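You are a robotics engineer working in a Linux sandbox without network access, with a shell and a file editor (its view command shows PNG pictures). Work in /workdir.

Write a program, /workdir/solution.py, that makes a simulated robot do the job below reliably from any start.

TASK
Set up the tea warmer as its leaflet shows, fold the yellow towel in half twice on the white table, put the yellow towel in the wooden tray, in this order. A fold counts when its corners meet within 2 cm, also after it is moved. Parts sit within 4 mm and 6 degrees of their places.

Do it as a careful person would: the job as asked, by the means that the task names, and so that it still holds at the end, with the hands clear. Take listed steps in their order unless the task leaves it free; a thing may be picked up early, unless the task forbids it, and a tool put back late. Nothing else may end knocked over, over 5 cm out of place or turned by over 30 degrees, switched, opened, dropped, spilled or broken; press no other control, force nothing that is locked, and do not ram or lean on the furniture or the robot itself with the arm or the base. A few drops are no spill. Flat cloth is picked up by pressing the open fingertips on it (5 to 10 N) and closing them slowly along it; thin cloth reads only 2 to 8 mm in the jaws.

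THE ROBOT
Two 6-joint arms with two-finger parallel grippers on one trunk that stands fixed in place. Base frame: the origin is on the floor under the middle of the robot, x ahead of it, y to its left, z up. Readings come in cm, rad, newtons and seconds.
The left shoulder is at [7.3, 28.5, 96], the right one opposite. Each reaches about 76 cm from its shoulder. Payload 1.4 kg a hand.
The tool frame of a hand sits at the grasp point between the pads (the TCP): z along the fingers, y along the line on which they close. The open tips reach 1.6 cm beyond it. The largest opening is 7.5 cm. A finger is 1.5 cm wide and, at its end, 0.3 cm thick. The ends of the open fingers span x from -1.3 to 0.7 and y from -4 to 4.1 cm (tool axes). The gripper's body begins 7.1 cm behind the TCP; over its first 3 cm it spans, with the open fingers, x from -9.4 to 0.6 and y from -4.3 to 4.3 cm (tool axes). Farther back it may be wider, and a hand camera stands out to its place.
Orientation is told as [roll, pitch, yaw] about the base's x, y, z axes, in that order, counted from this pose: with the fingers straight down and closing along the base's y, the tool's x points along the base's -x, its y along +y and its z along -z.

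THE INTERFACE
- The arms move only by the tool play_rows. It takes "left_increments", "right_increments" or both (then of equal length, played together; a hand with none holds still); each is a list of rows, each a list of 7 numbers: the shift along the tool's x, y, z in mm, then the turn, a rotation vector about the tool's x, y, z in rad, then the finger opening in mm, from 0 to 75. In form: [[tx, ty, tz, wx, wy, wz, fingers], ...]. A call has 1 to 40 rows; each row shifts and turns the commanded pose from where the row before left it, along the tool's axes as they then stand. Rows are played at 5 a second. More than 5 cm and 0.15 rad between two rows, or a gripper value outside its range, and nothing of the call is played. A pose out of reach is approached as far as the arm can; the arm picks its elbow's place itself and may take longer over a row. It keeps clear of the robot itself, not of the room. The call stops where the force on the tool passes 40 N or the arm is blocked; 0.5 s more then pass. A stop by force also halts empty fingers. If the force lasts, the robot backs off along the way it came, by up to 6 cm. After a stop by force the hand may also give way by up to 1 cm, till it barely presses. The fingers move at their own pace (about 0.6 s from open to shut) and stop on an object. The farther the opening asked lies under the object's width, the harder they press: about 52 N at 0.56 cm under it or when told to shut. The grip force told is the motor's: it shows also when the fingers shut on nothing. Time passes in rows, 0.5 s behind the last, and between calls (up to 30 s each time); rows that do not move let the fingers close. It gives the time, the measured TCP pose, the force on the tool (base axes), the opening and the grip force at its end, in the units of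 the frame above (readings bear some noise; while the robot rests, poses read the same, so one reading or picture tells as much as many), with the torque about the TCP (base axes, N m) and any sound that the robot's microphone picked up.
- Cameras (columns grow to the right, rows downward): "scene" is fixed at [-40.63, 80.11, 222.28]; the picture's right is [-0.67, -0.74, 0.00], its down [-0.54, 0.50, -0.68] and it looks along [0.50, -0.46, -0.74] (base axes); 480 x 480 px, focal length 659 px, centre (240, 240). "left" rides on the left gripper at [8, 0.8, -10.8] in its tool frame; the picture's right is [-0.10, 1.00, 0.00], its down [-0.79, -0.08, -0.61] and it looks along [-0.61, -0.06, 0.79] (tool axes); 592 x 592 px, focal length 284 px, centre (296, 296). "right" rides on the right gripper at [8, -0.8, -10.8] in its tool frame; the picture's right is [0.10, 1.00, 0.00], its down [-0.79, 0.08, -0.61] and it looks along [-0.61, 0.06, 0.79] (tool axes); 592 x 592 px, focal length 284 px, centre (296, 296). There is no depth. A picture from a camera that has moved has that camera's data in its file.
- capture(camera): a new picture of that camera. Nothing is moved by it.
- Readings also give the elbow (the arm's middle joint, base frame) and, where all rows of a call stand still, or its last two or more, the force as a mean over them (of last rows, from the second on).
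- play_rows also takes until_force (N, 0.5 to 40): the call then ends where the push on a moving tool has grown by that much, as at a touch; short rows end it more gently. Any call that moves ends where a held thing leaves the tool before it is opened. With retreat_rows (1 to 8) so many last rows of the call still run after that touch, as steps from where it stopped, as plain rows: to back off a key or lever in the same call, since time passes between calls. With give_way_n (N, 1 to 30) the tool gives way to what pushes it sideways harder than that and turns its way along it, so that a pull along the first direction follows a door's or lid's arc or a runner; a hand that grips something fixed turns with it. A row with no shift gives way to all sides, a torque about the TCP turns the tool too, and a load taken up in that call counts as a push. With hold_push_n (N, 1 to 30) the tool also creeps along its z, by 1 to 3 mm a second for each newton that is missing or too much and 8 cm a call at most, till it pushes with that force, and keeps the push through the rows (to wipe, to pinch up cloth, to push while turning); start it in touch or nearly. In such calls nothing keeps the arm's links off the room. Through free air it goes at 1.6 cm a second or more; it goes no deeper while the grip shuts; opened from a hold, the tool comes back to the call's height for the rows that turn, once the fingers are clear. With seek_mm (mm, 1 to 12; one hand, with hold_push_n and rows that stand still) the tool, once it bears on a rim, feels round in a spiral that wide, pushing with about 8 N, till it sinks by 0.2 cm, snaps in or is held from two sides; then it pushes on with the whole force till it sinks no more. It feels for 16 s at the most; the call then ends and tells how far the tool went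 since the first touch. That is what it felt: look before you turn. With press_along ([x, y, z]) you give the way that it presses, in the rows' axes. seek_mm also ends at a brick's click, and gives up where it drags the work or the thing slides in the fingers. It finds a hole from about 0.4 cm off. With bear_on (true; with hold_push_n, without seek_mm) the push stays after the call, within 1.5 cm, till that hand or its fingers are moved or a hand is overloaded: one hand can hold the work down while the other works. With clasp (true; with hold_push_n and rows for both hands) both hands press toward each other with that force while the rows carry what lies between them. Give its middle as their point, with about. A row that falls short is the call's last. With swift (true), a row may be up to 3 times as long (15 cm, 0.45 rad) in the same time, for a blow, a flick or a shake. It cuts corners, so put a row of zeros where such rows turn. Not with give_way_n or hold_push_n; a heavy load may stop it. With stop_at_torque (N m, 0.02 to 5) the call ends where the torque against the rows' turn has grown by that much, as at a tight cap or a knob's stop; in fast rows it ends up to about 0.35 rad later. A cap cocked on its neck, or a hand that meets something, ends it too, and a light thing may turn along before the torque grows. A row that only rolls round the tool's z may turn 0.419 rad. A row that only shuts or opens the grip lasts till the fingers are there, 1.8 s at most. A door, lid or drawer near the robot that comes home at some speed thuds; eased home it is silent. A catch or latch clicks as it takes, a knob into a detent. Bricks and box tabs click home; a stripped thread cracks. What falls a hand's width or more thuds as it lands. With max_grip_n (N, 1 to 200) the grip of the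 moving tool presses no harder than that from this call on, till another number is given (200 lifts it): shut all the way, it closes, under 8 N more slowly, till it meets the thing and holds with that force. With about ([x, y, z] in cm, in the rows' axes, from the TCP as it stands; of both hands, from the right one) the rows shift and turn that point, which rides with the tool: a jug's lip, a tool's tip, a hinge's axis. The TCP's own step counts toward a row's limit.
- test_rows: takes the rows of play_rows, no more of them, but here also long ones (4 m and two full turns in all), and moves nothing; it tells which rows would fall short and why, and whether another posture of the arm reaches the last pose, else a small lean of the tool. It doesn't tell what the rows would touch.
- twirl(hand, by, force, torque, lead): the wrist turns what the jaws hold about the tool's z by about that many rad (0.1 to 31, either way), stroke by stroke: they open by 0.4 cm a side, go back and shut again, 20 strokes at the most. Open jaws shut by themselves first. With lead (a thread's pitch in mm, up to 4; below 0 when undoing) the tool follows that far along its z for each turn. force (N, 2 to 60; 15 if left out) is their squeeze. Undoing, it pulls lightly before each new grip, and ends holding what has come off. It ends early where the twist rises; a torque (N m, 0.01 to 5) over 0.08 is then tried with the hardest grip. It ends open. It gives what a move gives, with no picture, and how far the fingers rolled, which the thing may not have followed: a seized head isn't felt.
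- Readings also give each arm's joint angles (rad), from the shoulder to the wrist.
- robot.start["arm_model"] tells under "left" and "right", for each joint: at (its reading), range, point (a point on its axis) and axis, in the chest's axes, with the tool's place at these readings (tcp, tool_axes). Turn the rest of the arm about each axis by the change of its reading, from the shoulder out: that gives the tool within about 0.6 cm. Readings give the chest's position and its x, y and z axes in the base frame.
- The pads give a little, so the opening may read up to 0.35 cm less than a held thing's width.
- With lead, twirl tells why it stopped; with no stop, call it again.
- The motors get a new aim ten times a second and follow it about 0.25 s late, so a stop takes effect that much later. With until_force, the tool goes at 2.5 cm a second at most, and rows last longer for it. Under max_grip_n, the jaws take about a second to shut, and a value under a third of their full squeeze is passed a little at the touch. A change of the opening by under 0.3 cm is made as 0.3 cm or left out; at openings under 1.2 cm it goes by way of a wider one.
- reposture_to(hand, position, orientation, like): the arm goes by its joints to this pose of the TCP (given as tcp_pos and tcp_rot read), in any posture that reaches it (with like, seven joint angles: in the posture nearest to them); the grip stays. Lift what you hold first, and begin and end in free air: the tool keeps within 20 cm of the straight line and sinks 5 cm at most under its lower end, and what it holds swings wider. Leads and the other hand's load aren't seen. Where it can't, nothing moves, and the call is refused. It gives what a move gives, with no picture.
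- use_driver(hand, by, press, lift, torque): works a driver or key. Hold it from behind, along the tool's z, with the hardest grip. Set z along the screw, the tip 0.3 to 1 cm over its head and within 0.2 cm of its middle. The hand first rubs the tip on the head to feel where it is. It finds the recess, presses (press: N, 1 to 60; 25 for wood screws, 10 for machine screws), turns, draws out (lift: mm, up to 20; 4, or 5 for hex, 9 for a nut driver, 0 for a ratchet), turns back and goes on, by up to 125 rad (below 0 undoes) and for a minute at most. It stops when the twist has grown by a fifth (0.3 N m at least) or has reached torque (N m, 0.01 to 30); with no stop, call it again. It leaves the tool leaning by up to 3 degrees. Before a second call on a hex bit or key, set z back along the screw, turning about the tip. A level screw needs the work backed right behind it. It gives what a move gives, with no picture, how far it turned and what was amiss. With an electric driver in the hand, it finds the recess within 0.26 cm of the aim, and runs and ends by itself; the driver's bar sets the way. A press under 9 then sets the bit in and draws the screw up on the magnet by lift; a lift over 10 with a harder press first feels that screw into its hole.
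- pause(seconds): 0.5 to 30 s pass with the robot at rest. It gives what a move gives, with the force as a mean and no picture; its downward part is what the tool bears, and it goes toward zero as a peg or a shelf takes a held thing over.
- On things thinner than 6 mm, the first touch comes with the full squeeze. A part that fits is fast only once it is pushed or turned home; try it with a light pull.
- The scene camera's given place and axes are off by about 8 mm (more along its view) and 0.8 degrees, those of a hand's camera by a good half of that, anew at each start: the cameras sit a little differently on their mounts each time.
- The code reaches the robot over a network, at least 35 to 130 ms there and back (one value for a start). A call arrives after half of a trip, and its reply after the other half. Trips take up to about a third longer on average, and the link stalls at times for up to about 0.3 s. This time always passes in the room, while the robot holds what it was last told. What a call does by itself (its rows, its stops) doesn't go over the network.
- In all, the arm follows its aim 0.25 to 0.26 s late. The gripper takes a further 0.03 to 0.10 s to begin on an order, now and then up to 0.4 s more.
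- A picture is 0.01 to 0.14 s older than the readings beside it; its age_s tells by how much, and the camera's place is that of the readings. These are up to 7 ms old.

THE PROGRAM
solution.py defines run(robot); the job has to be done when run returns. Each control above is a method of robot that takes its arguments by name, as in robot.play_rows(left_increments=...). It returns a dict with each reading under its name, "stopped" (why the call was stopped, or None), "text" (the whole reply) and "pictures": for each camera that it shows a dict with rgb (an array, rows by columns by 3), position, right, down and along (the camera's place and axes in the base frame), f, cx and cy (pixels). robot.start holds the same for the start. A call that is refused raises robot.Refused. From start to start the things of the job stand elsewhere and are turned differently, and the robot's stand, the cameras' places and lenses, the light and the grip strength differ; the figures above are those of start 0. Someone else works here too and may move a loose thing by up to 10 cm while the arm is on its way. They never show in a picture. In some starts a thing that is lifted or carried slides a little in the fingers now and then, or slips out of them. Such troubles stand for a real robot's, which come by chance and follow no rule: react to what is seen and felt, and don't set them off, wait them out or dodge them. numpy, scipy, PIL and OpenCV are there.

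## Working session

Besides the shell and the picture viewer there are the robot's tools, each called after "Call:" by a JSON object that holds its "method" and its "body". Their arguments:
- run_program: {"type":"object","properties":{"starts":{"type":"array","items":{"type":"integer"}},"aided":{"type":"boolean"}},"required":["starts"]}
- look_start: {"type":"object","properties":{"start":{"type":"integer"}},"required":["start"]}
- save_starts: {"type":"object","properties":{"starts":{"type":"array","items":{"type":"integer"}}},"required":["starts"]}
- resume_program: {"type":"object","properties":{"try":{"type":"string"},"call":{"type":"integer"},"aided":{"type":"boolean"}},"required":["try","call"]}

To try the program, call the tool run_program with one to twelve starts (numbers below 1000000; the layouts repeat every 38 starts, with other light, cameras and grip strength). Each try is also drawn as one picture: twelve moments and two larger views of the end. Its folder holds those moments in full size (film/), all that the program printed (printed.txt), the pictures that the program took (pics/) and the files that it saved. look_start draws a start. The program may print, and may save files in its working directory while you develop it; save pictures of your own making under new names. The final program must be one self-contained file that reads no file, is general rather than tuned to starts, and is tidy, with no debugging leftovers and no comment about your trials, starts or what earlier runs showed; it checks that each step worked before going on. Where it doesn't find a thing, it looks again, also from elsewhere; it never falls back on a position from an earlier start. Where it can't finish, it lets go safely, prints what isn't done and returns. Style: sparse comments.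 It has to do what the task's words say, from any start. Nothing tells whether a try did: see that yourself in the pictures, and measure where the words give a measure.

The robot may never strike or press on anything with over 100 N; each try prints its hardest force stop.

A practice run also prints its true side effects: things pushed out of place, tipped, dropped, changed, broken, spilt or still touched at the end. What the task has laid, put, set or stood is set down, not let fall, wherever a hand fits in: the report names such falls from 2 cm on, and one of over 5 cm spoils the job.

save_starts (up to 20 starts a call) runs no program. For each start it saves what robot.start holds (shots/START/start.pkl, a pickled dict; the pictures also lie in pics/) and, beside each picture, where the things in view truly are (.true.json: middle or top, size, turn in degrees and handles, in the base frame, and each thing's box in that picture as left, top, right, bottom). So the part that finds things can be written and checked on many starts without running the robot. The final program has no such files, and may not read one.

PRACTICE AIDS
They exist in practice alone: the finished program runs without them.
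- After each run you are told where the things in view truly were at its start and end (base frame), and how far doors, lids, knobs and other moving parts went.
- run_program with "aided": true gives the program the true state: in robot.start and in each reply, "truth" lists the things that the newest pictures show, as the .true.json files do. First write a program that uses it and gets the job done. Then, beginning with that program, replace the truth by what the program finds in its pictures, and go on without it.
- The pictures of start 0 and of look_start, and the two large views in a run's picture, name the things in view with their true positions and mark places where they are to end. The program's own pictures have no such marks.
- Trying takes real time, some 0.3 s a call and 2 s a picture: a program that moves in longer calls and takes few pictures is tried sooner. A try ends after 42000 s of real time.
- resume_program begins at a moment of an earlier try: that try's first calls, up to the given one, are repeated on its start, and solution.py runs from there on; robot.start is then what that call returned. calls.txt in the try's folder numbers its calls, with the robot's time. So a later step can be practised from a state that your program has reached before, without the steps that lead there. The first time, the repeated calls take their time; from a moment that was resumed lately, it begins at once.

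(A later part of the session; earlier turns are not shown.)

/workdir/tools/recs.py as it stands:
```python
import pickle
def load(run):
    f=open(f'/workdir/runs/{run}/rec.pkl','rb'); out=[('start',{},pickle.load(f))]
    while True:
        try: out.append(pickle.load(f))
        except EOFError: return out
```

```bash
cd /workdir && cat src/a_core.py src/d_motion.py
```

```text
"""Sets up the tea warmer, folds the towel twice and lays it in the tray. Lengths are in cm."""
from collections import namedtuple
from itertools import product

import cv2
import numpy as np
from scipy import ndimage
from scipy.interpolate import CubicSpline
from scipy.spatial import ConvexHull, cKDTree
from scipy.spatial.transform import Rotation as Rot

TABLE = 74.0  # the world frame is tied to the table top; the hand cameras find how far off the arms read it
UP = np.array([0.0, 0.0, 1.0])
DOWNWARD = np.diag([-1.0, 1.0, -1.0])
norm = np.linalg.norm


class Failed(Exception):
    pass


class Slipped(Exception):
    pass


class Moved(Exception):
    pass


# ---------------------------------------------------------------- poses

def pose(p, R=np.eye(3)):
    T = np.eye(4)
    T[:3, :3], T[:3, 3] = R, p
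    return T


def turn(v):
    return Rot.from_rotvec(v).as_matrix()


def turn_of(R):
    return Rot.from_matrix(R).as_rotvec()


def apply(T, X):
    return np.asarray(X, float) @ T[:3, :3].T + T[:3, 3]


def inv(T):
    return pose(-T[:3, :3].T @ T[:3, 3], T[:3, :3].T)


def nudged(T, e):
    """T shifted by e[:3] and turned about its own origin by e[3:], in base axes."""
    return pose(T[:3, 3] + e[:3], turn(e[3:]) @ T[:3, :3])


def shifted(T, d):
    return pose(T[:3, 3] + d, T[:3, :3])


def gap(A, B):
    """The nudge that takes A to B."""
    return np.r_[B[:3, 3] - A[:3, 3], turn_of(B[:3, :3] @ A[:3, :3].T)]


def raised(T, dz):
    return shifted(T, UP * dz)


def between(A, B, step=2.5):
    g = gap(A, B)
    n = int(max(norm(g[:3]) / step, norm(g[3:]) / 0.2)) + 1
    return [nudged(A, g * (i + 1) / n) for i in range(n)]


def aim(p, yaw=0.0, lean=0.0, roll=0.0):
    """Tool pose in degrees; lean tips the fingers away from the hand's camera."""
    return pose(p, Rot.from_euler('xyz', [roll, -lean, yaw], degrees=True).as_matrix() @ DOWNWARD)


def yaw_of(T):
    return np.degrees(np.arctan2(T[1, 0], T[0, 0]))


def hand_yaw(T):
    return np.degrees(np.arctan2(-T[0, 1], T[1, 1]))


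def tilt_of(T):
    return np.degrees(np.arccos(min(1.0, T[2, 2])))


def wrap(angle, period=360.0):
    return (angle + period / 2) % period - period / 2


def heading(yaw):
    return np.array([np.cos(np.radians(yaw)), np.sin(np.radians(yaw)), 0.0])


def unit(v):
    return v / np.maximum(norm(v, axis=-1, keepdims=True), 1e-9)


# ---------------------------------------------------------------- arms

class Arm:
    """Kinematics of one arm, and a linear model of how far the tool lies from its reading."""

    MASSES = (1.0, 0.8, 0.4, 0.75)
    # Spread of: tool offset, joint offsets, joint sag per N m, base height, and what is left over at a posture.
    SPREAD = np.r_[[0.25] * 3, np.radians([1.5, 1.5, 3.0]), np.radians([1.0, 1.5, 1.5, 1.5, 1.5, 3.0]),
                   np.radians([0.01, 0.2, 0.3, 0.7, 1.5, 1.5]), 0.7, [0.1] * 3, np.radians([0.3] * 3)]

    def __init__(self, start, side):
        model = start['arm_model'][side]
        self.side = side
        self.sign = 1.0 if side == 'left' else -1.0
        self.joints = [j for j, (low, high) in enumerate(model['range']) if high > low]
        chest = pose(start['chest position'], np.array(start['chest axes']).T)
        self.at = np.array(model['at'])[self.joints]
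        self.low, self.high = np.array(model['range'])[self.joints].T
        self.axes = unit(np.array(model['axis'])[self.joints]) @ chest[:3, :3].T
        self.points = apply(chest, np.array(model['point'])[self.joints])
        self.tool = chest @ pose(model['tcp'], turn(turn_of(np.array(model['tool_axes']).T)))
        self.opening, self.held, self.thing = 7.5, None, None
        self.load, self.load_at = 0.0, np.zeros(3)
        self.errors = np.zeros(len(self.SPREAD))
        self.mount = self.white = None
        self.read(start)

    def read(self, reply):
        side = self.side
        self.q = np.array(reply[side + '_joint angles'])[self.joints]
        self.reading = pose(reply[side + '_tcp_pos'], Rot.from_euler('xyz', reply[side + '_tcp_rot']).as_matrix() @ DOWNWARD)
        self.force = np.array(reply[side + '_force'])
        self.width = reply[side + '_width']
        self.error_terms = self.sensitivity(self.q)

    @property
    def pose(self):
        return nudged(self.reading, self.error_terms @ self.errors)

    def persistence(self, q):
        """The share of the leftover error at the present posture that also holds at q."""
        return np.exp(-norm(q - self.q) / 0.5 - 0.02)

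    def commands(self, poses):
        """The readings at which the tool truly has these poses."""
        postures = self.inverse([nudged(T, -self.error_terms @ self.errors) for T in poses])[0]
        return [nudged(T, -self.sensitivity(q) @ np.r_[self.errors[:-6], self.errors[-6:] * self.persistence(q)])
                for T, q in zip(poses, postures)]

    def room(self, poses):
        return self.inverse([nudged(T, -self.error_terms @ self.errors) for T in poses])[1]

    def body_room(self, poses):
        """How far the camera and the hand's corners stay from the robot's own platform and shoulders."""
        marks = [(8, 0.8 * self.sign, -10.8), (0.6, 5, -8), (0.6, -5, -8)]
        X = abs(np.array([apply(nudged(T, -self.error_terms @ self.errors), marks) for T in poses]))
        platform = norm(np.maximum(X - [14.8, 44, 82.8], 0), axis=2)
        shoulder = norm(X[..., :2] - [6, 30], axis=2) - 4.4
        return (np.minimum(platform, shoulder) - [4.3, 2.7, 2.7]).min(1)

    def bearing(self, p):
        x, y = p[:2] - self.points[0, :2]
        return np.degrees(np.arctan2(y, x))

    def within_reach(self, poses, pivot=np.zeros(3)):
        """The poses, leant outward or inward as far as the arm needs."""
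        poses = list(poses)
        for _ in range(10):
            leans = np.where(self.body_room(poses) < 0.3, -0.06, 0.08 * (self.room(poses) < 0.04))
            if not leans.any():
                break
            axes = [heading(self.bearing(T[:3, 3]) * (lean > 0) - 90) * lean for T, lean in zip(poses, leans)]
            poses = [nudged(T @ pose(pivot), np.r_[0, 0, 0, axis]) @ pose(-pivot) for T, axis in zip(poses, axes)]
        return poses

    def forward(self, q):
        n = len(q)
        R, t = np.tile(np.eye(3), (n, 1, 1)), np.zeros((n, 3))
        axes, points = np.zeros((n, 6, 3)), np.zeros((n, 6, 3))
        for j, (a, p) in enumerate(zip(self.axes, self.points)):
            axes[:, j], points[:, j] = R @ a, R @ p + t
            R = R @ turn(np.outer(q[:, j] - self.at[j], a))
            t = points[:, j] - R @ p
        tcp = R @ self.tool[:3, 3] + t
        jacobian = np.concatenate([np.cross(axes, tcp[:, None] - points), axes], 2).transpose(0, 2, 1)
        return tcp, R @ self.tool[:3, :3], jacobian, axes, points

    def inverse(self, poses):
        """Joint angles for the poses, and the room (rad) left to the limits; negative when out of reach."""
        T = np.array(poses)
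        offset = T[:, :2, 3] - self.points[0, :2]
        q = np.tile([0.0, 0.5, 1.4, 0.9, 1.57, 0.0], (len(T), 1))
        q[:, 0] = np.arctan2(offset[:, 1], offset[:, 0]) * self.axes[0, 2]
        weight = np.repeat([0.1, 1.0], 3)
        for _ in range(22):
            tcp, R, J = self.forward(q)[:3]
            e = np.c_[T[:, :3, 3] - tcp, turn_of(T[:, :3, :3] @ R.transpose(0, 2, 1))] * weight
            J = J * weight[:, None]
            Jt = J.transpose(0, 2, 1)
            step = np.linalg.solve(Jt @ J + 0.003 * np.eye(6), Jt @ e[..., None])[..., 0]
            step /= np.maximum(1.0, abs(step).max(1, keepdims=True) / 0.4)
            q = np.clip(q + step, self.low - [0, 0, -0.1, 0.5, 0, 1.2], self.high + [0, 0, 0, 0.5, 0, 1.2])
        room = np.minimum(q - self.low - [0, 0, 0.2, 0, 0.3, 0], self.high - q - [0, 0, 0, 0, 0.3, 0]).min(1)
        return q, np.where(norm(e, axis=1) < 0.01, room, -1.0)

    def sensitivity(self, q):
        """Nudge of the true tool pose per unit of each error term."""
        tcp, R, J, axes, points = (v[0] for v in self.forward(q[None]))
        weights = zip(self.MASSES + (self.load,), (*points[2:5], points[5] + 4 * R[:, 2], tcp + R @ self.load_at), (2, 3, 4, 6, 6))
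        torque = sum(m * 0.098 * (axes * np.cross(UP, x - points)).sum(1) * (np.arange(6) < k) for m, x, k in weights)
        return np.c_[np.kron(np.eye(2), R), J, J * torque, np.eye(6)[:, 2], np.eye(6)]


def rows_between(start, stops, openings, counts):
    rows = []
    for stop, opening, n in zip(stops, openings, counts):
        R, step = start[:3, :3], gap(start, stop) / n
        for _ in range(n):
            rows.append([*map(float, R.T @ step[:3] * 10), *map(float, R.T @ step[3:]), float(opening * 10)])
            R = turn(step[3:]) @ R
        start = stop
    return rows


# ---------------------------------------------------------------- moving and looking

class Worker:
    def __init__(self, robot):
        self.robot = robot
        self.left, self.right = self.arms = [Arm(robot.start, side) for side in ('left', 'right')]
        self.world = World(self.arms)
        self.things = self.world.things

    def play(self, rows, **options):
        reply = self.robot.play_rows(**{arm.side + '_increments': r for arm, r in rows.items()}, **options)
        for arm in self.arms:
            before = arm.q
            arm.read(reply)
            if arm in rows:
                self.world.arm_moved(arm, before)
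        stopped = reply['stopped'] or ('short' if len(rows) > 1 and 'out of reach' in reply['text'] else None)
        if any(arm.held and (arm.width < 0.7 * arm.held or 'left the tool' in (stopped or '')) for arm in self.arms):
            raise Slipped
        return stopped

    def follow(self, paths, speed=4.0, **options):
        """Moves each arm through its list of poses, all in step. Gives the reason if the move was stopped."""
        paths = {arm: arm.commands(path) for arm, path in paths.items()}
        lengths = [[max(norm(g[:3]) / speed, norm(g[3:]) / min(0.12, 0.05 * speed)) for g in map(gap, [arm.reading] + path, path)]
                   for arm, path in paths.items()]
        counts = np.max(lengths, axis=0).astype(int) + 1
        rows = {arm: rows_between(arm.reading, path, [arm.opening] * len(path), counts) for arm, path in paths.items()}
        for first in range(0, counts.sum(), 40):
            stopped = self.play({arm: r[first:first + 40] for arm, r in rows.items()}, **options)
            if stopped:
                return stopped
        return None

    def reaches(self, arm, T):
        rows = rows_between(arm.reading, arm.commands([raised(T, 3), raised(T, -0.3)]), [arm.opening] * 2, [1, 1])
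        return 'row 2' not in self.robot.test_rows(**{arm.side + '_increments': rows})['text']

    def move(self, arm, T, speed=2.0, **options):
        return self.follow({arm: [T]}, speed, **options)

    def settle(self, arm, T, across=0.15, height=0.15, tries=4):
        """Trims the tool onto T. The last stretch always leads down, so that the joints' friction acts the same way."""
        for _ in range(tries):
            miss = gap(arm.pose, T)
            if norm(miss[:2]) < across and abs(miss[2]) < height and norm(miss[3:]) < 0.015:
                return
            bob = miss[2] > -0.5 and (miss[2] > height or norm(miss[:2]) > 0.25)
            self.follow({arm: [raised(T, 0.9), T] if bob else [T]}, 0.6)

    def lift(self, arm, height, speed=1.5):
        self.move(arm, arm.within_reach([raised(arm.pose, height)])[0], speed)

    def jaws(self, arm, *openings, **options):
        arm.opening, arm.held, arm.thing = openings[-1], None, None
        return self.play({arm: [[0, 0, 0, 0, 0, 0, float(10 * w)] for w in openings]}, **options)

    def travel(self, arm, T):
        """Goes up, across and down to T, no higher than needed to pass the parts."""
        start, opening, held = arm.pose, max(arm.opening, arm.width), arm.thing
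        for height in max(start[2, 3], T[2, 3]) + np.arange(0, 24, 1.5):
            over = [raised(start, height - start[2, 3]), raised(T, height - T[2, 3])]
            across = arm.within_reach(over[:1] + between(*over))
            if self.world.clearance(across, opening, held=held).min() > (2.4 if arm.load else 1.7):
                break
        path = across[:1] * 2 + across[2:-1:2] + across[-1:] * 2 + [T]
        stopped = self.follow({arm: path}, 2.5 if held else 4.9)
        log('   travel', arm.side, T[:3, 3], round(hand_yaw(T)), 'height', round(height, 1), 'miss', gap(arm.pose, T)[:3])
        return stopped

    def picture(self, arm):
        view = View(self.robot.capture(camera=arm.side)['pictures'][arm.side], arm.white)
        arm.white = view.white
        if arm.mount is None:
            mount, quality = camera_mount(view, arm.reading, arm.width)
            log('   mount', arm.side, mount[:3, 3], quality)
            arm.mount = mount
        view.pose = arm.pose @ arm.mount
        return view

    def look(self, arm, *watched):
        """Fits all known parts in a new picture. Watched parts may have shifted a little."""
        world, view = self.world, self.picture(arm)
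        for thing in watched:
            world.loosen(thing, 0.12)
        before = world.snapshot()
        met = world.fit(view, arm, world.known(), rough=True)
        view.edges_before = view.edges
        view.sizes = {thing: len(E) for thing, E in view.edges.items()}
        view.lost = [thing for thing in met if met[thing] < (0.6 if thing in watched else 0.45)]
        if view.lost:
            world.restore(before)
            for thing in sorted(view.lost, key=view.sizes.get, reverse=True):
                if view.sizes[thing] < 20:
                    break
                world.loosen(thing, 0.8)
                share = world.fit(view, arm, world.trusted(view, thing), True).get(thing, 0)
                log('     wide', thing.name, round(met[thing], 2), round(share, 2))
                if share > 0.65:
                    view.lost.remove(thing)
                    found = thing.pose
                world.restore(before)
                if thing not in view.lost:
                    thing.pose = found
                    world.loosen(thing, 0.8)
                    before = world.snapshot()
            view.lost = [thing for thing in view.lost if met[thing] < 0.45]
            met = world.fit(view, arm, world.trusted(view))
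        view.met = met
        debug_look(self, arm, view)
        return view

    def easiest(self, arm, poses, cost):
        cost = np.array(cost) + 1000 * (arm.room(poses) < 0.05) + 500 * (arm.body_room(poses) < 0.8)
        order = np.argsort(cost)[:30]
        cost[order] += 300 * (self.world.clearance([poses[i] for i in order], 7.5) < 1.5)
        return poses[order[cost[order].argmin()]]

    def viewpoint(self, arm, target, distance=24.0, yaw=0.0):
        """A pose from which the hand's camera sees the target clear of the fingers."""
        ahead = apply(arm.mount, distance * unit(np.array([0.0, -0.5, 1.0])))
        choices = [(y, lean) for y in range(-75, 76, 15) for lean in range(-10, 46, 5)]
        poses = [aim(target - aim(0, y, lean)[:3, :3] @ ahead, y, lean) for y, lean in choices]
        return self.easiest(arm, poses, [abs(y - yaw) / 4 + abs(lean - 5) for y, lean in choices])

    def overview(self, arm, points, yaw=0.0):
        """A pose from which the hand's camera sees all the points clear of the shut fingers, closely and steeply."""
        poses, cost = [], []
        for y, lean, distance, row in product(range(-60, 31, 15), range(0, 41, 10), range(22, 50, 4), (-0.5, -0.4, -0.3)):
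            R = aim(0, y, lean)[:3, :3]
            T = pose(points.mean(0) - R @ apply(arm.mount, distance * unit(np.array([0.0, row, 1.0]))), R)
            X = apply(inv(T @ arm.mount), points)
            u, v = X[:, :2].T / X[:, 2]
            if T[2, 3] > TABLE + 8 and abs(u).max() < 0.9 and v.min() > -0.92 and (v - 0.6 * abs(u)).max() < -0.17:
                poses.append(T)
                cost.append(abs(y - yaw) / 4 + abs(lean - 10) / 4 + distance / 2)
        return self.easiest(arm, poses, cost)

    def park(self, arm):
        self.travel(arm, aim((27, arm.sign * 40, 99), 0, 10))
```

```bash
cd /workdir && cat src/f_cloth.py dev/lab.py dev/rec.py dev/x13.py dev/x12.py; cat tools/build.sh tools/rb.sh tools/sum.sh tools/pm.py tools/tc.py
```

```text
# ---------------------------------------------------------------- seeing the towel

MAP_ORIGIN, MAP_STEP, MAP_SHAPE = np.array([15.0, -45.0]), 0.15, (440, 720)


def map_points(cells):
    return MAP_ORIGIN + np.asarray(cells) * MAP_STEP


def disc(radius):
    size = 2 * int(radius / MAP_STEP) + 1
    return cv2.getStructuringElement(cv2.MORPH_ELLIPSE, (size, size))


def morph(mask, operation, radius):
    return cv2.morphologyEx(mask.astype(np.uint8), operation, disc(radius)) > 0


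def largest(mask):
    labels = ndimage.label(mask)[0]
    return mask & (labels == np.argmax(np.bincount(labels.ravel(), mask.ravel())))


class Plan:
    """A picture laid on a level plane, rows along x and columns along y, with the towel marked."""

    def __init__(self, view, free, z):
        u, depth = view.project(np.insert(map_points(np.moveaxis(np.indices(MAP_SHAPE), 0, -1)), 2, z, axis=-1))
        self.seen = (depth > 1) & lookup(free, u, False)
        self.image = cv2.GaussianBlur(cv2.remap(view.image, (u - 0.5).astype(np.float32), None, cv2.INTER_LINEAR), (0, 0), 0.8)
        r, g, b = cv2.split(self.image)
        level = (r + g + b) / 3
        self.seen &= level > 0.2
        yellow, red = (np.where(self.seen, v / (level + 0.05), 1).astype(np.float32) for v in ((r + g) / 2 - b, r - g))
        yellow, red = (v - cv2.erode(cv2.blur(v, (5, 5)), disc(2.2)) for v in (yellow, red))
        other = morph(self.seen & ((red > 0.55 * yellow + 0.08) | (g - r > 0.12 * level)), cv2.MORPH_OPEN, 0.2)
        yellow *= self.seen & ~morph(other, cv2.MORPH_DILATE, 0.4)
        crossings = morph(yellow > 0.36, cv2.MORPH_OPEN, 0.2)
        near = largest(morph(crossings, cv2.MORPH_DILATE, 2.2))
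        stripes = morph(near & (yellow > 0.13), cv2.MORPH_OPEN, 0.2)
        self.cloth = largest(morph(morph(stripes, cv2.MORPH_CLOSE, 0.3), cv2.MORPH_CLOSE, 2.5))
        self.yellow = yellow

    def at(self, mask, points):
        cells = np.round((points - MAP_ORIGIN) / MAP_STEP).astype(int)
        return mask[tuple(np.moveaxis(np.clip(cells, 0, np.array(MAP_SHAPE) - 1), -1, 0))]

    def edge(self, point, outward, half=2.0, span=7.0):
        """How far outward of the point the cloth ends; None where that is hidden."""
        steps = np.arange(-span, span, 0.1)
        lines = point + np.arange(-half, half + 0.1, 0.25)[:, None, None] * outward[::-1] * [1, -1] + steps[:, None] * outward
        cloth, seen = self.at(self.cloth, lines), self.at(self.seen, lines)
        last = len(steps) - 1 - cloth[:, ::-1].argmax(1)
        ends = [steps[j] for i, j in enumerate(last) if j < len(steps) - 6 and seen[i, max(j - 3, 0):j + 6].all()]
        return np.percentile(ends, 70) + 0.05 if len(ends) > 4 else None

    def box(self):
        """Near left, near right, far right and far left corner of the rectangle round the cloth."""
        box = cv2.boxPoints(cv2.minAreaRect(map_points(np.argwhere(self.cloth)).astype(np.float32)))
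        return box[[np.argmax(box @ way) for way in ((-1, 1), (-1, -1), (1, -1), (1, 1))]].astype(float)

    def corner(self, corners, i, span=4.0):
        """Corner i of a rough outline as the picture shows it; None where it is hidden."""
        point, axes = corners[i], unit(corners[i] - corners[[i - 1, i - 3]])
        for _ in range(2):
            beyond = [self.edge(point - 2.6 * other, outward, 2.0, span) for outward, other in (axes, axes[::-1])]
            if None in beyond:
                return None
            point = point + beyond @ axes
        return point
STARTS={0: [20.0, -52.1, 98.9, 27.4, -0.1, 96.8], 1: [30.7, -24.6, 103.2, 27.0, 4.5, 100.8], 2: [22.2, -50.5, 96.8, 26.5, 6.3, 96.8], 3: [29.6, -15.5, 99.3, 30.4, 13.8, 101.1], 4: [34.8, -18.7, 96.8, 30.6, 13.2, 96.8], 5: [21.8, -50.9, 96.7, 27.1, 3.4, 96.8], 6: [32.2, -36.0, 96.8, 27.1, -0.9, 96.8], 7: [20.0, -52.4, 96.8, 27.3, 1.1, 96.8], 8: [31.8, -30.9, 96.8, 26.8, 5.2, 96.8], 9: [31.4, -30.0, 96.8, 27.1, 3.3, 96.8], 10: [18.1, -53.7, 102.2, 27.3, 0.8, 96.9], 11: [24.9, -47.7, 96.7, 31.4, 11.3, 96.8], 12: [32.5, -28.5, 99.1, 27.3, 2.0, 96.9], 13: [24.2, -48.4, 96.7, 30.9, 12.2, 96.8], 14: [18.8, -53.0, 96.8, 27.3, 0.9, 96.8], 15: [23.8, -49.2, 96.6, 31.4, 11.3, 96.8], 16: [18.2, -53.0, 96.8, 27.2, 2.6, 96.8], 17: [31.0, -24.4, 101.9, 27.0, 4.1, 96.8], 18: [18.8, -52.8, 96.7, 27.4, 1.2, 96.8], 19: [31.9, -28.8, 96.8, 27.2, 2.3, 96.8], 20: [31.2, -24.1, 96.8, 26.7, 5.0, 96.7], 21: [31.6, -39.7, 96.8, 26.9, -4.2, 96.8], 22: [33.1, -21.7, 96.8, 26.6, 5.9, 96.8], 23: [17.1, -53.5, 96.8, 27.2, -1.3, 96.9], 24: [33.7, -28.6, 96.8, 26.8, 5.2, 96.9], 25: [32.8, -21.9, 99.7, 26.5, 6.3, 100.6], 26: [18.6, -52.8, 96.8, 27.2, 2.5, 96.9], 27: [24.4, -48.7, 96.7, 31.6, 11.2, 96.8], 28: [30.5, -25.0, 102.6, 26.7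, 5.9, 100.8], 29: [32.5, -30.9, 96.8, 27.3, 1.9, 99.1], 30: [30.8, -24.7, 96.8, 27.2, 2.8, 96.8], 31: [31.1, -24.2, 96.8, 32.1, 8.9, 96.8], 32: [34.5, -31.0, 96.8, 27.0, 4.5, 96.8], 33: [23.4, -49.0, 96.8, 31.9, 9.7, 96.8], 34: [26.0, -46.8, 101.0, 30.6, 13.7, 99.5], 35: [21.2, -51.0, 96.8, 27.2, 1.9, 96.9], 36: [31.9, -23.2, 103.0, 27.0, 4.2, 96.8], 37: [30.3, -25.2, 102.1, 26.6, 6.5, 96.8]}
def which(robot):
    p = np.r_[robot.start['right_tcp_pos'], robot.start['left_tcp_pos']]
    return min(STARTS, key=lambda s: norm(p - STARTS[s]))
def debug_picture(t, arm): t.worker.robot.capture(camera=arm.side)
def debug_plan(t, p):
    im = np.clip(p.image * 200, 0, 255).astype(np.uint8) * p.seen[..., None]
    im[p.cloth & ~morph(p.cloth, cv2.MORPH_ERODE, .15)] = (255, 0, 0)
    cv2.imwrite(f'plan_{t.worker.robot.n:03d}.jpg', im[::-1, ::-1, ::-1])
def truth_of(t):
    r = t.worker.robot; T = r.truth['yellow towel']; return np.array(T['own_corners']), T
def debug_corners(t, tag):
    C, T = truth_of(t); log('TOWEL', tag, 'mine', t.corners.ravel().round(1), 'true', C.ravel().round(1), 'top', T['top_z'], 'open', T.get('lies_open'))
def result(t, tag):
    C, T = truth_of(t); d = lambda a, b: (C[a] - C[b]).round(1)
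    log('RESULT', tag, '#', t.worker.robot.n, '0-3', d(0, 3), '1-2', d(1, 2), *(('0-1', d(0, 1), '3-2', d(3, 2), 'max', norm(C[:, None] - C, axis=2).max().round(1)) if tag != 'fold1' else ()), 'top', T['top_z'], 'open', T.get('lies_open'))
def quick_start(robot):
    """Calibrates the right arm on the loose parts and pretends that the stack stands."""
    w = Worker(robot); w.picture(w.left); w.park(w.left); tea = TeaWarmer(w)
    for x, y, z, yaw, lean in SEARCH_POSES[:3] + [(42, -14, 98, 25, 20), (34, -8, 96, -15, 5)]:
        w.travel(w.right, aim((x, y, z), yaw, lean)); tea.look()
    w.park(w.right); pretend(w); return w
def pretend(w):
    real = w.world.clearance; th = w.things
    def clearance(*a, **k):
        keep = th['teapot'].pose, th['lid'].pose; c = th['warmer'].pose[:3, 3]
        th['teapot'].pose, th['lid'].pose = upright(c + 5.38 * UP, -135), pose(c + 13.6 * UP)
        r = real(*a, **k); th['teapot'].pose, th['lid'].pose = keep; return r
    w.world.clearance = clearance
def debug_hang(t, arms, stopped):
    m = np.mean([tip_of(a) for a in arms], axis=0)
    log('RESULT hang', t.worker.robot.n, (m - [0, 0, 74]).round(1), [a.width for a in arms], stopped or '', (truth_of(t)[0] - on_table(m)).ravel().round(1))


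# ======== development wrapper ========
import pickle, time, traceback
np.set_printoptions(precision=2, suppress=True, linewidth=220)
_LOG = open('dev.txt', 'w', buffering=1)
def log(*a): print(*a, file=_LOG)
def _strip(r):
    r = dict(r)
    if 'pictures' in r: r['pictures'] = {c: {k: v for k, v in p.items() if k != 'rgb'} for c, p in r['pictures'].items()}
    return r
class Rec:
    def __init__(s, robot):
        s.r = robot; s.start = robot.start; s.Refused = robot.Refused; s.n = 0; s.truth = {}
        s.f = open('rec.pkl', 'wb'); pickle.dump(robot.start, s.f); s.note(robot.start)
    def note(s, r):
        s.seen = [t['name'] for t in r.get('truth') or []]
        for t in r.get('truth') or []: s.truth[t['name']] = t
    def __getattr__(s, name):
        def call(**k):
            t = time.time(); s.n += 1
            r = getattr(s.r, name)(**k); s.note(r)
            pickle.dump((name, k, _strip(r)), s.f); s.f.flush()
            if name == 'play_rows':
                o = {a: b for a, b in k.items() if 'incre' not in a and a != 'press_along'}
                for h in ('left', 'right'):
                    if h + '_increments' in k:
                        log(f'  #{s.n} t{r["clock"]:.0f} {h[0]} n{len(k[h+"_increments"])}', np.array(r[h + '_tcp_pos']), np.degrees(r[h + '_tcp_rot']).round(0), 'F', r[h + '_force'], 'w', r[h + '_width'], r[h + '_finger_force'], o or '', (r['stopped'] or (r['text'].split('arm can: ')[1] if 'arm can: ' in r['text'] else ''))[:75], r.get('sound') or '', f'{time.time()-t:.1f}s')
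            else: log(f'  #{s.n}', name, k, f'{time.time()-t:.1f}s')
            return r
        return call
_NAMES={'green tea warmer':'warmer','tealight':'tealight','cross grate':'grate','green teapot':'teapot','ginger piece':'ginger','steel infuser':'infuser','blooming tea ball':'ball','green teapot lid':'lid'}
def _overlay(view):
    im = view.rgb[:400].copy()
    for th, E in view.edges_before.items():
        if th.pose is None: continue
        T = th.place; u, n, a = image_normals(view, apply(T, E[:, :3]), E[:, 3:6] @ T[:3, :3].T)
        e, b = edge_offsets(view.image, u, n, E[:, 6:], np.full(len(E), 3.)); ok = (b > .04) & (abs(e) < .6 + 1.5 * np.hypot(.35, .025 * norm(a, axis=1)))
        for q, k in zip(u, ok): cv2.circle(im, (int(q[0]), int(q[1])), 1, (0, 0, 255) if k else (255, 0, 0), -1)
    return im
def debug_look(worker, arm, view):
    log('     met', ' '.join(f'{t.name[:5]}:{m:.2f}/{len(view.edges.get(t, []))}' for t, m in view.met.items()), 'lost' if view.lost else '', [t.name for t in view.lost] or '')
    cv2.imwrite(f'ov_{worker.robot.n:03d}.jpg', _overlay(view)[..., ::-1], [1, 88])
def log_truth(robot, worker):
    T = {_NAMES[n]: t for n, t in robot.truth.items() if n in _NAMES}
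    if 'warmer' in T:
        w = np.array(T['warmer']['centre']); out = []
        for n, z in dict(tealight=-1.1, grate=2.3, teapot=7.3, ginger=4.2, infuser=8.9, ball=7.6, lid=13.0).items():
            if n in T:
                d = np.array(T[n]['centre']) - w - [0, 0, z] - (.18 * heading(T[n]['yaw']) if n == 'teapot' else 0)
                if norm(d[:2]) < 5: out.append(f"{n[:5]}:{d[0]:.1f},{d[1]:.1f},{d[2]:.1f}" + (f" y{wrap(T[n]['yaw'] - T['warmer']['yaw'], 90):.0f}" if n in ('grate', 'teapot') else '') + (f" t{T[n]['tilt']}" if T[n]['tilt'] else ''))
        log('TRUTH', ' | '.join(out))
def save_state(worker, name='state.pkl'):
    keys = ('errors', 'mount', 'white', 'opening', 'held')
    pickle.dump(dict(n=worker.robot.n, start={k: v for k, v in worker.robot.start.items() if k != 'pictures'}, cov=worker.world.cov, corners=getattr(worker, 'corners', None), arms=[{k: getattr(a, k) for k in keys} for a in worker.arms], things={n: t.pose for n, t in worker.things.items()}), open(name, 'wb'))
    log('STATE', name, 'call', worker.robot.n)
def load_state(robot, path):
    import base64, zlib; S = pickle.loads(zlib.decompress(base64.b64decode(path))); now = robot.start; robot.start = S['start']
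    worker = Worker(robot); worker.world.cov = S['cov']; worker.corners = S.get('corners')
    for a, d in zip(worker.arms, S['arms']):
        a.__dict__.update(d)
        if a.side + '_tcp_pos' in now: a.read(now)
    for n, T in S['things'].items(): worker.things[n].pose = T
    robot.start = dict(S['start'], **now); robot.n = S['n']
    return worker
VAR = {}
def run(robot):
    robot = Rec(robot)
    try:
        if 'STATE' in globals():
            w = load_state(robot, STATE); pretend(w); t = Towel(w); t.corners = w.corners; v = V
        else:
            v = VAR.get(which(robot), ({}, {})); w = quick_start(robot); t = Towel(w); t.find(); t.survey(); w.corners = t.corners; save_state(w)
        log('RESULT variant', v)
        if v[0] is not None:
            t.first_fold(**v[0]); t.survey(.4); result(t, 'fold1'); w.corners = t.corners; save_state(w, 'state1.pkl')
        if v[1] is not None:
            t.second_fold(**v[1]); t.survey(.8); result(t, 'fold2'); w.corners = t.corners; save_state(w, 'state2.pkl')
    except Exception:
        log(traceback.format_exc()); print(traceback.format_exc()[-100:])
def corners_now(t, arm):
    debug_picture(t, arm); return truth_of(t)[0]
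def gather(t, arm, p, opening, force, yaw=0, lean=0, roll=0, rate=3, to=0.0, z=.3):
    w = t.worker; arm.opening = opening
    at = tip_pose(on_table(p, z), yaw, lean, roll)
    w.travel(arm, raised(at, 5)); t.see(arm); C0 = truth_of(t)[0]
    w.move(arm, raised(at, 2.2), 2.5); w.settle(arm, raised(at, 1.0), 0.15, 0.4, 3)
    w.jaws(arm, *[opening] * 7, hold_push_n=force, press_along=(-arm.pose[2, :3]).tolist()); z = tip_of(arm)[2]; r = np.degrees(arm.pose[2, 1]); F = arm.force[2]
    ws = [*np.linspace(opening, to, int(rate * (opening - to)))[1:], to, to, to]
    for _ in range(3):
        s = w.jaws(arm, *ws, max_grip_n=200)
        if not s: break
        log('RESULT stop', s[:60], arm.width); ws = [*np.linspace(arm.width, to, int(3 * arm.width) + 2)[1:], to, to, to]
    C1 = corners_now(t, arm)
    log('RESULT gather', w.robot.n, (opening, force, lean), 'z', round(z - 74, 1), 'roll', round(r, 1), 'F', F, arm.force[2], 'w', arm.width, 'moved', (C1 - C0)[:, :2].ravel().round(1))
    w.move(arm, raised(arm.pose, force / 4.5), 1.0)
def release(t, arm, opening):
    w = t.worker; w.move(arm, raised(arm.pose, .5), 1.0); w.jaws(arm, *np.linspace(1, opening, 5)); w.lift(arm, 5)
def hang(t, arm, way, yaw, h=21, tilt=35, reach=18):
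    w = t.worker; start = tip_of(arm)[:2]; axis = np.cross(UP, np.r_[way, 0])
    def hand(d, z, tilt=0):
        return nudged(tip_pose(on_table(start + way * d, z), yaw, 0) @ pose(FINGERTIP), np.r_[0, 0, 0, axis * np.radians(tilt)]) @ pose(-FINGERTIP)
    def go(*path, speed=1.5):
        s = w.follow({arm: arm.within_reach([hand(*p) for p in path], FINGERTIP)}, speed); debug_picture(t, arm); debug_picture(t, w.right)
        log('RESULT at', (tip_of(arm) - on_table(start)).round(1), arm.width, s or '', (truth_of(t)[0] - on_table(start)).ravel().round(1))
    go((0, 8)); go((0, h))
    go((-2, 16), (1, 13), (6, 10, tilt / 2), speed=1.0); go((12, 5, tilt), (reach - 2, 1.5, tilt), speed=1.0)
    t.let_go([arm], way, 2.5, 3)
    w.travel(arm, w.overview(arm, np.insert(t.corners, 2, TABLE, axis=1))); debug_picture(t, arm); result(t, 'fold2')
def watch(t):
    w = t.worker; m = t.corners.mean(0); w.right.opening = 0.0
    w.travel(w.right, aim((m[0] - 2, m[1] - 27, 101), 70, 45))
def run(robot):
    robot = Rec(robot)
    try:
        w = load_state(robot, STATE); pretend(w); t = Towel(w); C = t.corners = w.corners; L = w.left
        m = C.mean(0); fw = unit(C[2] + C[3] - C[0] - C[1]); left = fw[::-1] * [-1, 1]; yaw = bearing_of(fw); half = (C[2] - m) @ fw
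        exec(V)
    except Exception:
        log(traceback.format_exc()); print(traceback.format_exc()[-100:])
#!/bin/sh
cd /workdir; x=$1; shift; cat src/*.py dev/rec.py dev/lab.py dev/$x.py > solution.py; for l in "$@"; do echo "$l" >> solution.py; done; python -m pyflakes solution.py 2>/dev/null; python -m py_compile solution.py
#!/bin/sh
# rb.sh xN run/state.pkl [lines]
cd /workdir; x=$1; st=$2; shift; shift; tools/build.sh $x "$@"; python tools/emb.py $st >> solution.py
#!/bin/sh
# summary of the newest run (or of the run number given)
cd /workdir/runs; n=${1:-$(ls | tail -1 | cut -d_ -f1)}
for d in ${n}_*; do echo "## $d calls $(grep -c '^  #' $d/dev.txt) pics $(grep -c 'capture' $d/dev.txt)"; grep -E "^STATE|^== |SLIPPED|LOST|Error|Failed|^TRUTH|^RESULT|^!" $d/dev.txt | awk '/^== /{st=$3;next} /^TRUTH/{t=$0;next} {print st": "substr($0,1,170)} END{print t}'; done
"""pm.py cols w crop(x0,y0,x1,y1|full) run:call,call ... -> view/m.png (pictures by call number)"""
import sys,glob,cv2,numpy as np,pickle
sys.path.insert(0,'/workdir/tools')
from recs import load
cols,w=int(sys.argv[1]),int(sys.argv[2]); crop=None if sys.argv[3]=='full' else list(map(int,sys.argv[3].split(',')))
ims=[]; cv2.imwrite('/workdir/view/m.png',np.zeros((8,8,3),np.uint8))
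for a in sys.argv[4:]:
    run,sel=a.split(':'); run=glob.glob(f'/workdir/runs/{run}*')[0] if '_' not in run else '/workdir/runs/'+run
    L=[l.split() for l in open(run+'/dev.txt') if l.startswith('  #') and ' capture ' in l]
    files=sorted(glob.glob(run+'/pics/*.png'))[-len(L):]; by={int(l[0][1:]):f for l,f in zip(L,files)}; ks=sorted(by)
    for s in sel.split(','):
        if s[0]=='p': fs=[(s,glob.glob(f'{run}/plan_{int(s[1:]):03d}.jpg')[0])]
        elif '-' in s[1:]: lo,hi=s.rstrip('lrs').split('-'); fs=[(k,by[k]) for k in ks if int(lo)<=k<=int(hi) and (s[-1].isdigit() or by[k].split('_')[-1][0]==s[-1])]
        else: k=ks[int(s)] if s[0]=='-' else min(ks,key=lambda k:abs(k-int(s)+.1)); fs=[(k,by[k])]
        for k,f in fs:
            im=cv2.imread(f); h=w if not crop else w*(crop[3]-crop[1])//(crop[2]-crop[0])
            if crop and s[0]!='p' and 'scene' not in f: im=im[crop[1]:crop[3],crop[0]:crop[2]]
            if 'scene' in f: im=im[100:480,0:380]
            sc=min(w/im.shape[1],h/im.shape[0]); im=cv2.resize(im,None,fx=sc,fy=sc,interpolation=cv2.INTER_AREA if sc<1 else cv2.INTER_CUBIC)
            o=np.zeros((h,w,3),np.uint8); o[:im.shape[0],:im.shape[1]]=im[:h,:w]
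            cv2.putText(o,f'{run.split("/")[-1].replace("_start","/")} #{k}{f.split("_")[-1][0] if s[0]!="p" else ""}',(3,13),0,.45,(0,0,255),1,16); ims.append(o)
ims+=[ims[0]*0]*(-len(ims)%cols)
cv2.imwrite('/workdir/view/m.png',np.vstack([np.hstack(ims[i:i+cols]) for i in range(0,len(ims),cols)]))
"""tc.py run lo hi: true towel corners at each picture, with the fingertips"""
import sys; sys.path.insert(0,'/workdir/tools')
import numpy as np
from recs import load
from scipy.spatial.transform import Rotation as Rot
np.set_printoptions(precision=1, suppress=True, linewidth=220)
run=sys.argv[1]; R=load(run); lo,hi=int(sys.argv[2]),int(sys.argv[3])
first=[int(l.split()[0][1:]) for l in open(f'/workdir/runs/{run}/dev.txt') if l.startswith('  #')][0]
tips={}; last=None
for i,(n,k,r) in enumerate(R):
    i+=first-1
    for h in ('left','right'):
        if h+'_tcp_pos' in r: tips[h]=np.array(r[h+'_tcp_pos'])+Rot.from_euler('xyz',r[h+'_tcp_rot']).apply(np.diag([-1,1,-1])@[.65,0,1.57])
    t=[t for t in r.get('truth') or [] if 'towel' in t['name']]
    if t and n=='capture' and lo<=i<=hi:
        s=' '.join(str(np.array(c)) for c in t[0]['own_corners'])
        if s!=last: print(i,'L',tips['left'],'R',tips['right'],'|',s,t[0]['top_z'])
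        last=s
```

```bash
cd /workdir && cat dev/g_towel_033.txt | sed -n 60,260p
```

```text
        if self.tray.pose is None or self.corners is None:
            raise Failed('cannot find the ' + ('tray' if self.tray.pose is None else 'towel'))

    def survey(self, height=0.15):
        """Measures the towel's outline from above."""
        arm = self.left
        arm.opening = 0.0
        for yaw in (0, -20, 20, 0):
            self.worker.travel(arm, self.worker.overview(arm, np.insert(self.corners, 2, TABLE, axis=1), yaw))
            plan = self.see(arm, height)
            if plan.cloth.sum() < 3000:
                self.find()
                continue
            self.corners = plan.box()
            corners = [plan.corner(self.corners, i) for i in range(4)]
            if all(corner is not None for corner in corners):
                self.corners = np.array(corners)
                debug_corners(self, 'survey')
                return plan
        raise Failed('cannot see the whole towel')

    # -- handling

    def press(self, arm, at, force=PRESS):
        worker = self.worker
        worker.move(arm, raised(at, 2.2), 2.5)
        worker.settle(arm, raised(at, 1.0), 0.15, 0.4, 3)
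        worker.jaws(arm, *[arm.opening] * 7, hold_push_n=force, press_along=(-arm.pose[2, :3]).tolist())
        log('RESULT press', arm.side, self.worker.robot.n, (tip_of(arm) - apply(at, FINGERTIP)).round(1), np.degrees(gap(at, arm.pose)[3:]).round(1), arm.force[2])

    def ease(self, arms):
        """The arms are soft: this takes the push off without lifting them."""
        self.worker.follow({arm: [raised(arm.pose, np.clip(arm.force[2] / 4, 0.5, 2.0))] for arm in arms}, 1.0)

    def slide_jaws(self, arms, opening):
        for _ in range(3):
            start = max(arm.width for arm in arms)
            steps = [*np.linspace(start, opening, int(3 * abs(start - opening)) + 2)[1:], opening, opening]
            for arm in arms:
                arm.opening = opening
            if not self.worker.play({arm: [[0] * 6 + [float(10 * w)] for w in steps] for arm in arms}, max_grip_n=200):
                return

    def posture(self, arm, point, yaw, leans, opening):
        """The least lean with which the fingertips get there and the hand stays clear."""
        for lean in leans:
            poses = [tip_pose(on_table(point, height), yaw, lean) for height in (0, 4)]
            if arm.room(poses).min() > 0.05 and self.world.clearance(poses, opening).min() > 1.2:
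                return lean
        return None

    def drag(self, shift):
        """Slides the towel over the table under the fingertips."""
        arm, point = self.left, self.corners.mean(0) + shift * 0.8
        arm.opening = 6.0
        yaw = arm.bearing(point)
        start, end = (arm.within_reach([tip_pose(on_table(point + shift * s), yaw, 10)], FINGERTIP)[0] for s in (0, 1))
        self.worker.travel(arm, raised(start, 4))
        self.press(arm, start, 4)
        self.worker.move(arm, shifted(arm.pose, np.r_[shift, 0]), 1.0)
        self.ease([arm])
        self.worker.lift(arm, 4)
        self.corners = self.corners + shift

    def centred(self, arm, point, way, half, height):
        """The place on the line through the point that is midway between two edges."""
        plan = self.see(arm, height)
        ahead, behind = (plan.edge(point + way * half * sign, way * sign, 3.0, 4.0) for sign in (1, -1))
        log('RESULT centred', arm.side, ahead, behind)
        if ahead is None or behind is None:
            raise Moved
        return point + way * (ahead - behind) / 2

    def lay(self, arms, way, length, end, tilt=30):
        """Lifts the held ridge till the cloth hangs from it, and trails it down so that the fingertips end that far away."""
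        axis, starts = np.cross(UP, np.r_[way, 0]), {arm: arm.pose @ pose(FINGERTIP) for arm in arms}

        def hand(arm, shift, height, tilt):
            move = np.r_[shift, TABLE + height - starts[arm][2, 3], axis * np.radians(tilt)]
            return nudged(starts[arm], move) @ pose(-FINGERTIP)

        def go(path, speed):
            stopped = self.worker.follow({arm: arm.within_reach([hand(arm, *p) for p in path], FINGERTIP) for arm in arms}, speed)
            for arm in arms:
                debug_picture(self, arm)
            debug_hang(self, arms, stopped)

        top = end[:2] - way * 1.35 * length
        go([(top * 0, 0.6 * length, 0), (top * 0, length + 3, tilt / 2), (top, length + 2 + end[2], tilt)], 1.8)
        go([(top + way * 1.35 * length * np.sin(a), 1.2 + end[2] + (length - 1) * np.cos(a), tilt) for a in np.radians((10, 30, 50, 70, 90))], 1.0)

    def let_go(self, arms, forward, sweep=2.5, opening=2.5):
        """Opens the fingers and brushes the ridge over as they leave."""
        for arm in arms:
            arm.opening = opening
        self.worker.play({arm: [[0] * 6 + [10 * opening * s] for s in (0.4, 0.7, 1, 1)] for arm in arms})
        steps = np.c_[np.outer((sweep - 1, sweep, sweep + 1), forward), (0.3, 1.3, 5.0)]
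        self.worker.follow({arm: arm.within_reach([shifted(arm.pose, step) for step in steps], FINGERTIP) for arm in arms}, 1.0)

    def first_fold(self, opening=5.5, tilt=30, sweep=2.5):
        """Both hands gather a ridge across the middle, lift it and lay the hanging towel down toward the robot."""
        worker, arms, C = self.worker, self.worker.arms, self.corners
        left = unit(C[0] + C[3] - C[1] - C[2])
        forward, half, near = -leftward(left), norm(C[3] + C[2] - C[1] - C[0]) / 4, (C[0] + C[1]) / 2
        yaws = {arm: bearing_of(forward) - 90 * arm.sign for arm in arms}

        def holds():
            C = self.corners
            return {self.left: (C[0] + C[3]) / 2 - left * 5, self.right: (C[1] + C[2]) / 2 + left * 7}

        for pull in np.arange(0, 10, 0.5):
            leans = {arm: self.posture(arm, point - forward * pull, yaws[arm], range(10, 31, 5), opening) for arm, point in holds().items()}
            if None not in leans.values():
                break
        log('RESULT plan', pull, leans.values())
        if pull:
            self.drag(-forward * (pull + 0.7))
            self.survey()
            C = self.corners
            left = unit(C[0] + C[3] - C[1] - C[2])
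            forward = -leftward(left)
            yaws = {arm: bearing_of(forward) - 90 * arm.sign for arm in arms}
        points = holds()
        for arm in arms:
            arm.opening = opening
            worker.travel(arm, arm.within_reach([tip_pose(on_table(points[arm], 5), yaws[arm], leans[arm])], FINGERTIP)[0])
            points[arm] = self.centred(arm, points[arm], forward, half, 0.15)
            self.press(arm, tip_pose(on_table(points[arm], 0.15), yaws[arm], leans[arm]))
        debug_corners(self, 'pressed'); debug_picture(self, self.left); before = truth_of(self)[0]
        self.slide_jaws(arms, 0.0)
        for arm in arms:
            debug_picture(self, arm)
        log('RESULT gathered', self.left.width, self.right.width, (truth_of(self)[0] - before)[:, :2].ravel().round(1))
        self.ease(arms)
        middle = (points[self.left] + points[self.right]) / 2
        end = forward * ((near - middle) @ forward + 0.5)
        self.lay(arms, -forward, half - opening / 2, np.r_[end, 0], tilt)
        self.let_go(arms, -forward, sweep)
        self.corners = np.vstack([C[:2] + forward * pull, C[2:] + forward * (pull - half)])
        worker.park(self.right)

    def second_fold(self, opening=7.5, spread=3.0, hold=6.5, tilt=30, force=PRESS, grip=0.7, sweep=2.5):
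        """One hand gathers a ridge across the strip, lifts it and lays the hanging towel down toward the tray."""
        worker, arm, C = self.worker, self.left, self.corners
        left = unit(C[3] - C[2])
        forward, half = -leftward(left), norm(C[3] - C[2]) / 2
        point = (C[2] + C[3]) / 2 - forward * (15 - hold)
        yaw = bearing_of(forward)
        lean = self.posture(arm, point, yaw, range(0, 41, 5), opening)
        arm.opening = opening
        worker.travel(arm, tip_pose(on_table(point, 7), yaw, lean))
        point = self.centred(arm, point + forward * 4, left, half, 0.3) - forward * 4
        self.press(arm, tip_pose(on_table(point, 0.3), yaw, lean), force)
        debug_picture(self, arm); before = truth_of(self)[0]
        def note(tag):
            debug_picture(self, arm); log('RESULT', tag, arm.width, arm.force[2], (truth_of(self)[0] - before)[:, :2].ravel().round(1))
        self.slide_jaws([arm], 1.2 if spread else 0.0); note('gathered')
        if spread:
            self.slide_jaws([arm], spread); note('spread')
        self.ease([arm])
        if spread:
            worker.settle(arm, tip_pose(on_table(point, 0.3 + grip), yaw, lean), 0.3, 0.2, 3)
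            self.slide_jaws([arm], 0.0); note('gripped')
        length = half - opening / 2 + 0.5
        self.lay([arm], left, length, np.r_[left * (half - 7), 0], tilt)
        self.let_go([arm], left, sweep)
        self.corners = np.array([C[0], (C[0] + C[1]) / 2, (C[2] + C[3]) / 2, C[3]]) - left * 4
```

```bash
cd /workdir && grep -h "^TOWEL survey" runs/035_*/dev.txt | head -3; grep -h "RESULT gathered\|RESULT fold\|RESULT spread\|RESULT gather " runs/03[2345]_*/dev.txt | cut -c1-170; ls runs/033_start2/ | tr '\n' ' '; python - <<'E'
import sys; sys.path.insert(0,'tools')
from recs import load
R=load('033_start2')
for n,k,r in R[::-1]:
    t=[t for t in r.get('truth') or [] if 'towel' in t['name']]
    if t: print(t[0]); break
E
```

```text
TOWEL survey mine [ 41.   10.8  42.  -25.3  72.4 -25.1  71.2  10.9] true [ 40.4  11.2  74.2  41.6 -25.   74.3  71.7 -24.9  74.1  70.5  11.4  74.1] top 74.3 open 1.0
TOWEL survey mine [ 39.3  11.3  37.6 -24.8  52.2 -25.7  54.2  10.8] true [ 44.9  11.4  74.2  39.  -23.3  74.7  37.6 -24.4  74.1  39.6  11.5  74.1] top 76.3 open 0.52
TOWEL survey mine [ 41.6   6.4  40.6 -13.5  55.  -11.7  55.    6.7] true [ 43.1  -9.1  74.1  40.3 -10.9  74.8  41.8 -14.2  74.1  43.   -8.   74.1] top 77.6 open 0.26
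RESULT gather 69 (7.5, 8, 0) z 0.3 roll -0.1 F 5.1 6.1 w 1.34 moved [-1.9 -1.  -1.4  2.3 -1.6  0.9 -1.8 -0.7]
RESULT gather 81 (4.5, 8, 0) z 0.3 roll -0.2 F 5.1 2.0 w 0.32 moved [ 1.4 -1.6  3.6  3.3  3.4  2.9  1.3 -1.6]
RESULT fold2 # 99 0-3 [-0.6  1.6  0. ] 1-2 [-3.3  1.5  1.8] 0-1 [ 1.3  0.2 -1.8] 3-2 [-1.4  0.1  0. ] max 4.0 top 77.3 open 0.29
RESULT gathered 0.0 0.19 [ 2.2  0.   2.4  0.1 -2.1 -1.4  1.7 -1.2]
RESULT gathered 0.19 0.19 [ 2.4  0.4  1.1  0.4 -2.5 -0.5 -1.4 -0.3]
RESULT fold1 # 69 0-3 [-0.4  2.7 -0.2] 1-2 [-3.3  2.4  0. ] top 76.3 open 0.52
RESULT gathered 1.11 4.2 [-1.  -1.9 -0.4  1.5 -0.6  2.  -0.8 -2.7]
RESULT spread 3.02 4.0 [-1.  -1.2 -0.3  0.7 -0.4  1.1 -0.7 -2. ]
RESULT fold2 # 91 0-3 [-5.6 -3.2  0.1] 1-2 [ 0.5 -0.1 -1.9] 0-1 [-2.6  2.8  0.1] 3-2 [ 3.5  5.9 -1.9] max 7.1 top 77.2 open 0.28
RESULT gathered 0.2 [ 3.8  0.1 -0.2  0.6 -0.2  0.4 -0.7  0.4] top 75.5
RESULT gathered 0.2 [ 0.   0.   3.5  0.1 -0.6 -0.6  0.5 -0.5] top 75.7
RESULT fold1 # 77 0-3 [ 5.3 -0.3  0. ] 1-2 [ 4.2 -0.1  0.2] top 76.2 open 0.56
RESULT gathered 2.77 [ 0.7 -1.5 -0.1  1.2  0.1  1.1  1.4  0.2] top 76.8
RESULT fold2 # 107 0-3 [ 3.3 -3.5  0.4] 1-2 [ 0.5 -0.1  0.2] 0-1 [-5.2 -3.7  1.6] 3-2 [-8.  -0.3  1.4] max 8.6 top 78.7 open 0.17
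RESULT gathered 0.24 [ 4.8 -0.6 -0.5  1.4 -0.6  0.7 -0.8  0.7] top 76.3
RESULT gathered 0.24 [ 0.   0.   5.   0.5 -1.3 -1.1  0.7 -1. ] top 76.5
RESULT fold1 # 76 0-3 [ 1.5 -0.2  0.7] 1-2 [6.4 0.9 0.5] top 76.4 open 0.54
RESULT gathered 0.3 [ 3.2 -2.1 -0.2  0.5  0.   0.9  2.8 -2.1] top 77.3
RESULT gathered 0.2 [ 3.8  0.1 -0.2  0.6 -0.2  0.5 -0.9  0.5] top 75.5
RESULT gathered 0.2 [ 0.1  0.   3.1  0.4 -0.4 -0.3  0.3 -0.3] top 76.0
RESULT fold1 # 74 0-3 [ 5.3 -0.1  0.1] 1-2 [1.4 1.1 0.6] top 76.3 open 0.52
RESULT gathered 0.31 2.7 [ 0.1 -3.  -0.7  3.6  0.2  1.2  0.3 -2.8]
RESULT fold2 # 94 0-3 [ 0.1 -1.1  0. ] 1-2 [-1.5  3.3  0.7] 0-1 [ 2.8  1.8 -0.7] 3-2 [1.2 6.2 0. ] max 6.3 top 77.6 open 0.26
RESULT gathered 0.19 [ 3.4  0.3 -0.3  0.7 -0.3  0.7 -1.   0.6] top 75.5
RESULT gathered 0.19 [ 0.   0.   3.1  0.4 -0.7 -0.5  0.4 -0.5] top 75.8
RESULT fold1 # 73 0-3 [ 0.8 -0.4  0.2] 1-2 [1.7 0.8 0.2] top 75.9 open 0.53
RESULT gathered 0.68 8.8 [ 3.5 -2.1  0.4  3.6  0.7  2.   3.4 -2.4]
RESULT fold2 # 93 0-3 [-1.7  0.7  0. ] 1-2 [-0.1  2.5  1.7] 0-1 [ 0.2  3.9 -1.7] 3-2 [1.8 5.7 0. ] max 6.4 top 78.2 open 0.27
RESULT gathered 0.2 [ 2.8  0.3 -0.3  0.6 -0.4  0.8 -1.3  0.7] top 75.4
RESULT gathered 0.0 [ 0.   0.   2.   0.4 -0.1 -0.1  0.1 -0.1] top 76.0
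RESULT gathered 0.22 [ 0.   0.   2.5  0.2 -0.2 -0.1  0.1 -0.1] top 76.0
RESULT fold1 # 85 0-3 [ 1.8 -0.2  0.2] 1-2 [5.2 0.5 0.2] top 75.8 open 0.5
RESULT gathered 1.33 1.9 [ 1.  -1.9  0.5  2.6  1.   1.1  0.9 -1.6]
RESULT gathered 0.31 0.9 [ 0.7 -2.  -0.1  1.3  0.4  0.4  0.7 -2. ]
RESULT fold2 # 117 0-3 [-3.3  2.2  0. ] 1-2 [0.2 2.8 0.4] 0-1 [-4.8  2.6 -0.4] 3-2 [-1.3  3.2  0. ] max 7.1 top 77.6 open 0.27
calls.txt dev.txt film film.png ov_004.jpg ov_006.jpg ov_008.jpg ov_010.jpg ov_012.jpg ov_015.jpg ov_017.jpg ov_019.jpg ov_021.jpg ov_023.jpg ov_025.jpg ov_027.jpg ov_036.jpg ov_038.jpg ov_040.jpg ov_042.jpg ov_044.jpg ov_050.jpg ov_069.jpg ov_071.jpg ov_091.jpg pics plan_019.jpg plan_021.jpg plan_023.jpg plan_025.jpg plan_027.jpg plan_036.jpg plan_038.jpg plan_040.jpg plan_042.jpg plan_044.jpg plan_050.jpg plan_069.jpg plan_071.jpg plan_091.jpg printed.txt rec.pkl solution.py state.pkl state1.pkl state2.pkl {'name': 'yellow towel', 'centre': [42.4, 7.1, 74.8], 'corners': [[48.8, 16.8, 75.0], [35.5, 15.3, 76.0], [34.3, -2.1, 74.5], [48.0, -2.4, 74.1]], 'top_z': 77.2, 'own_corners': [[45.4, 0.4, 74.2], [48.0, -2.4, 74.1], [47.5, -2.3, 76.0], [51.0, 3.6, 74.1]], 'lies_open': 0.28}
```

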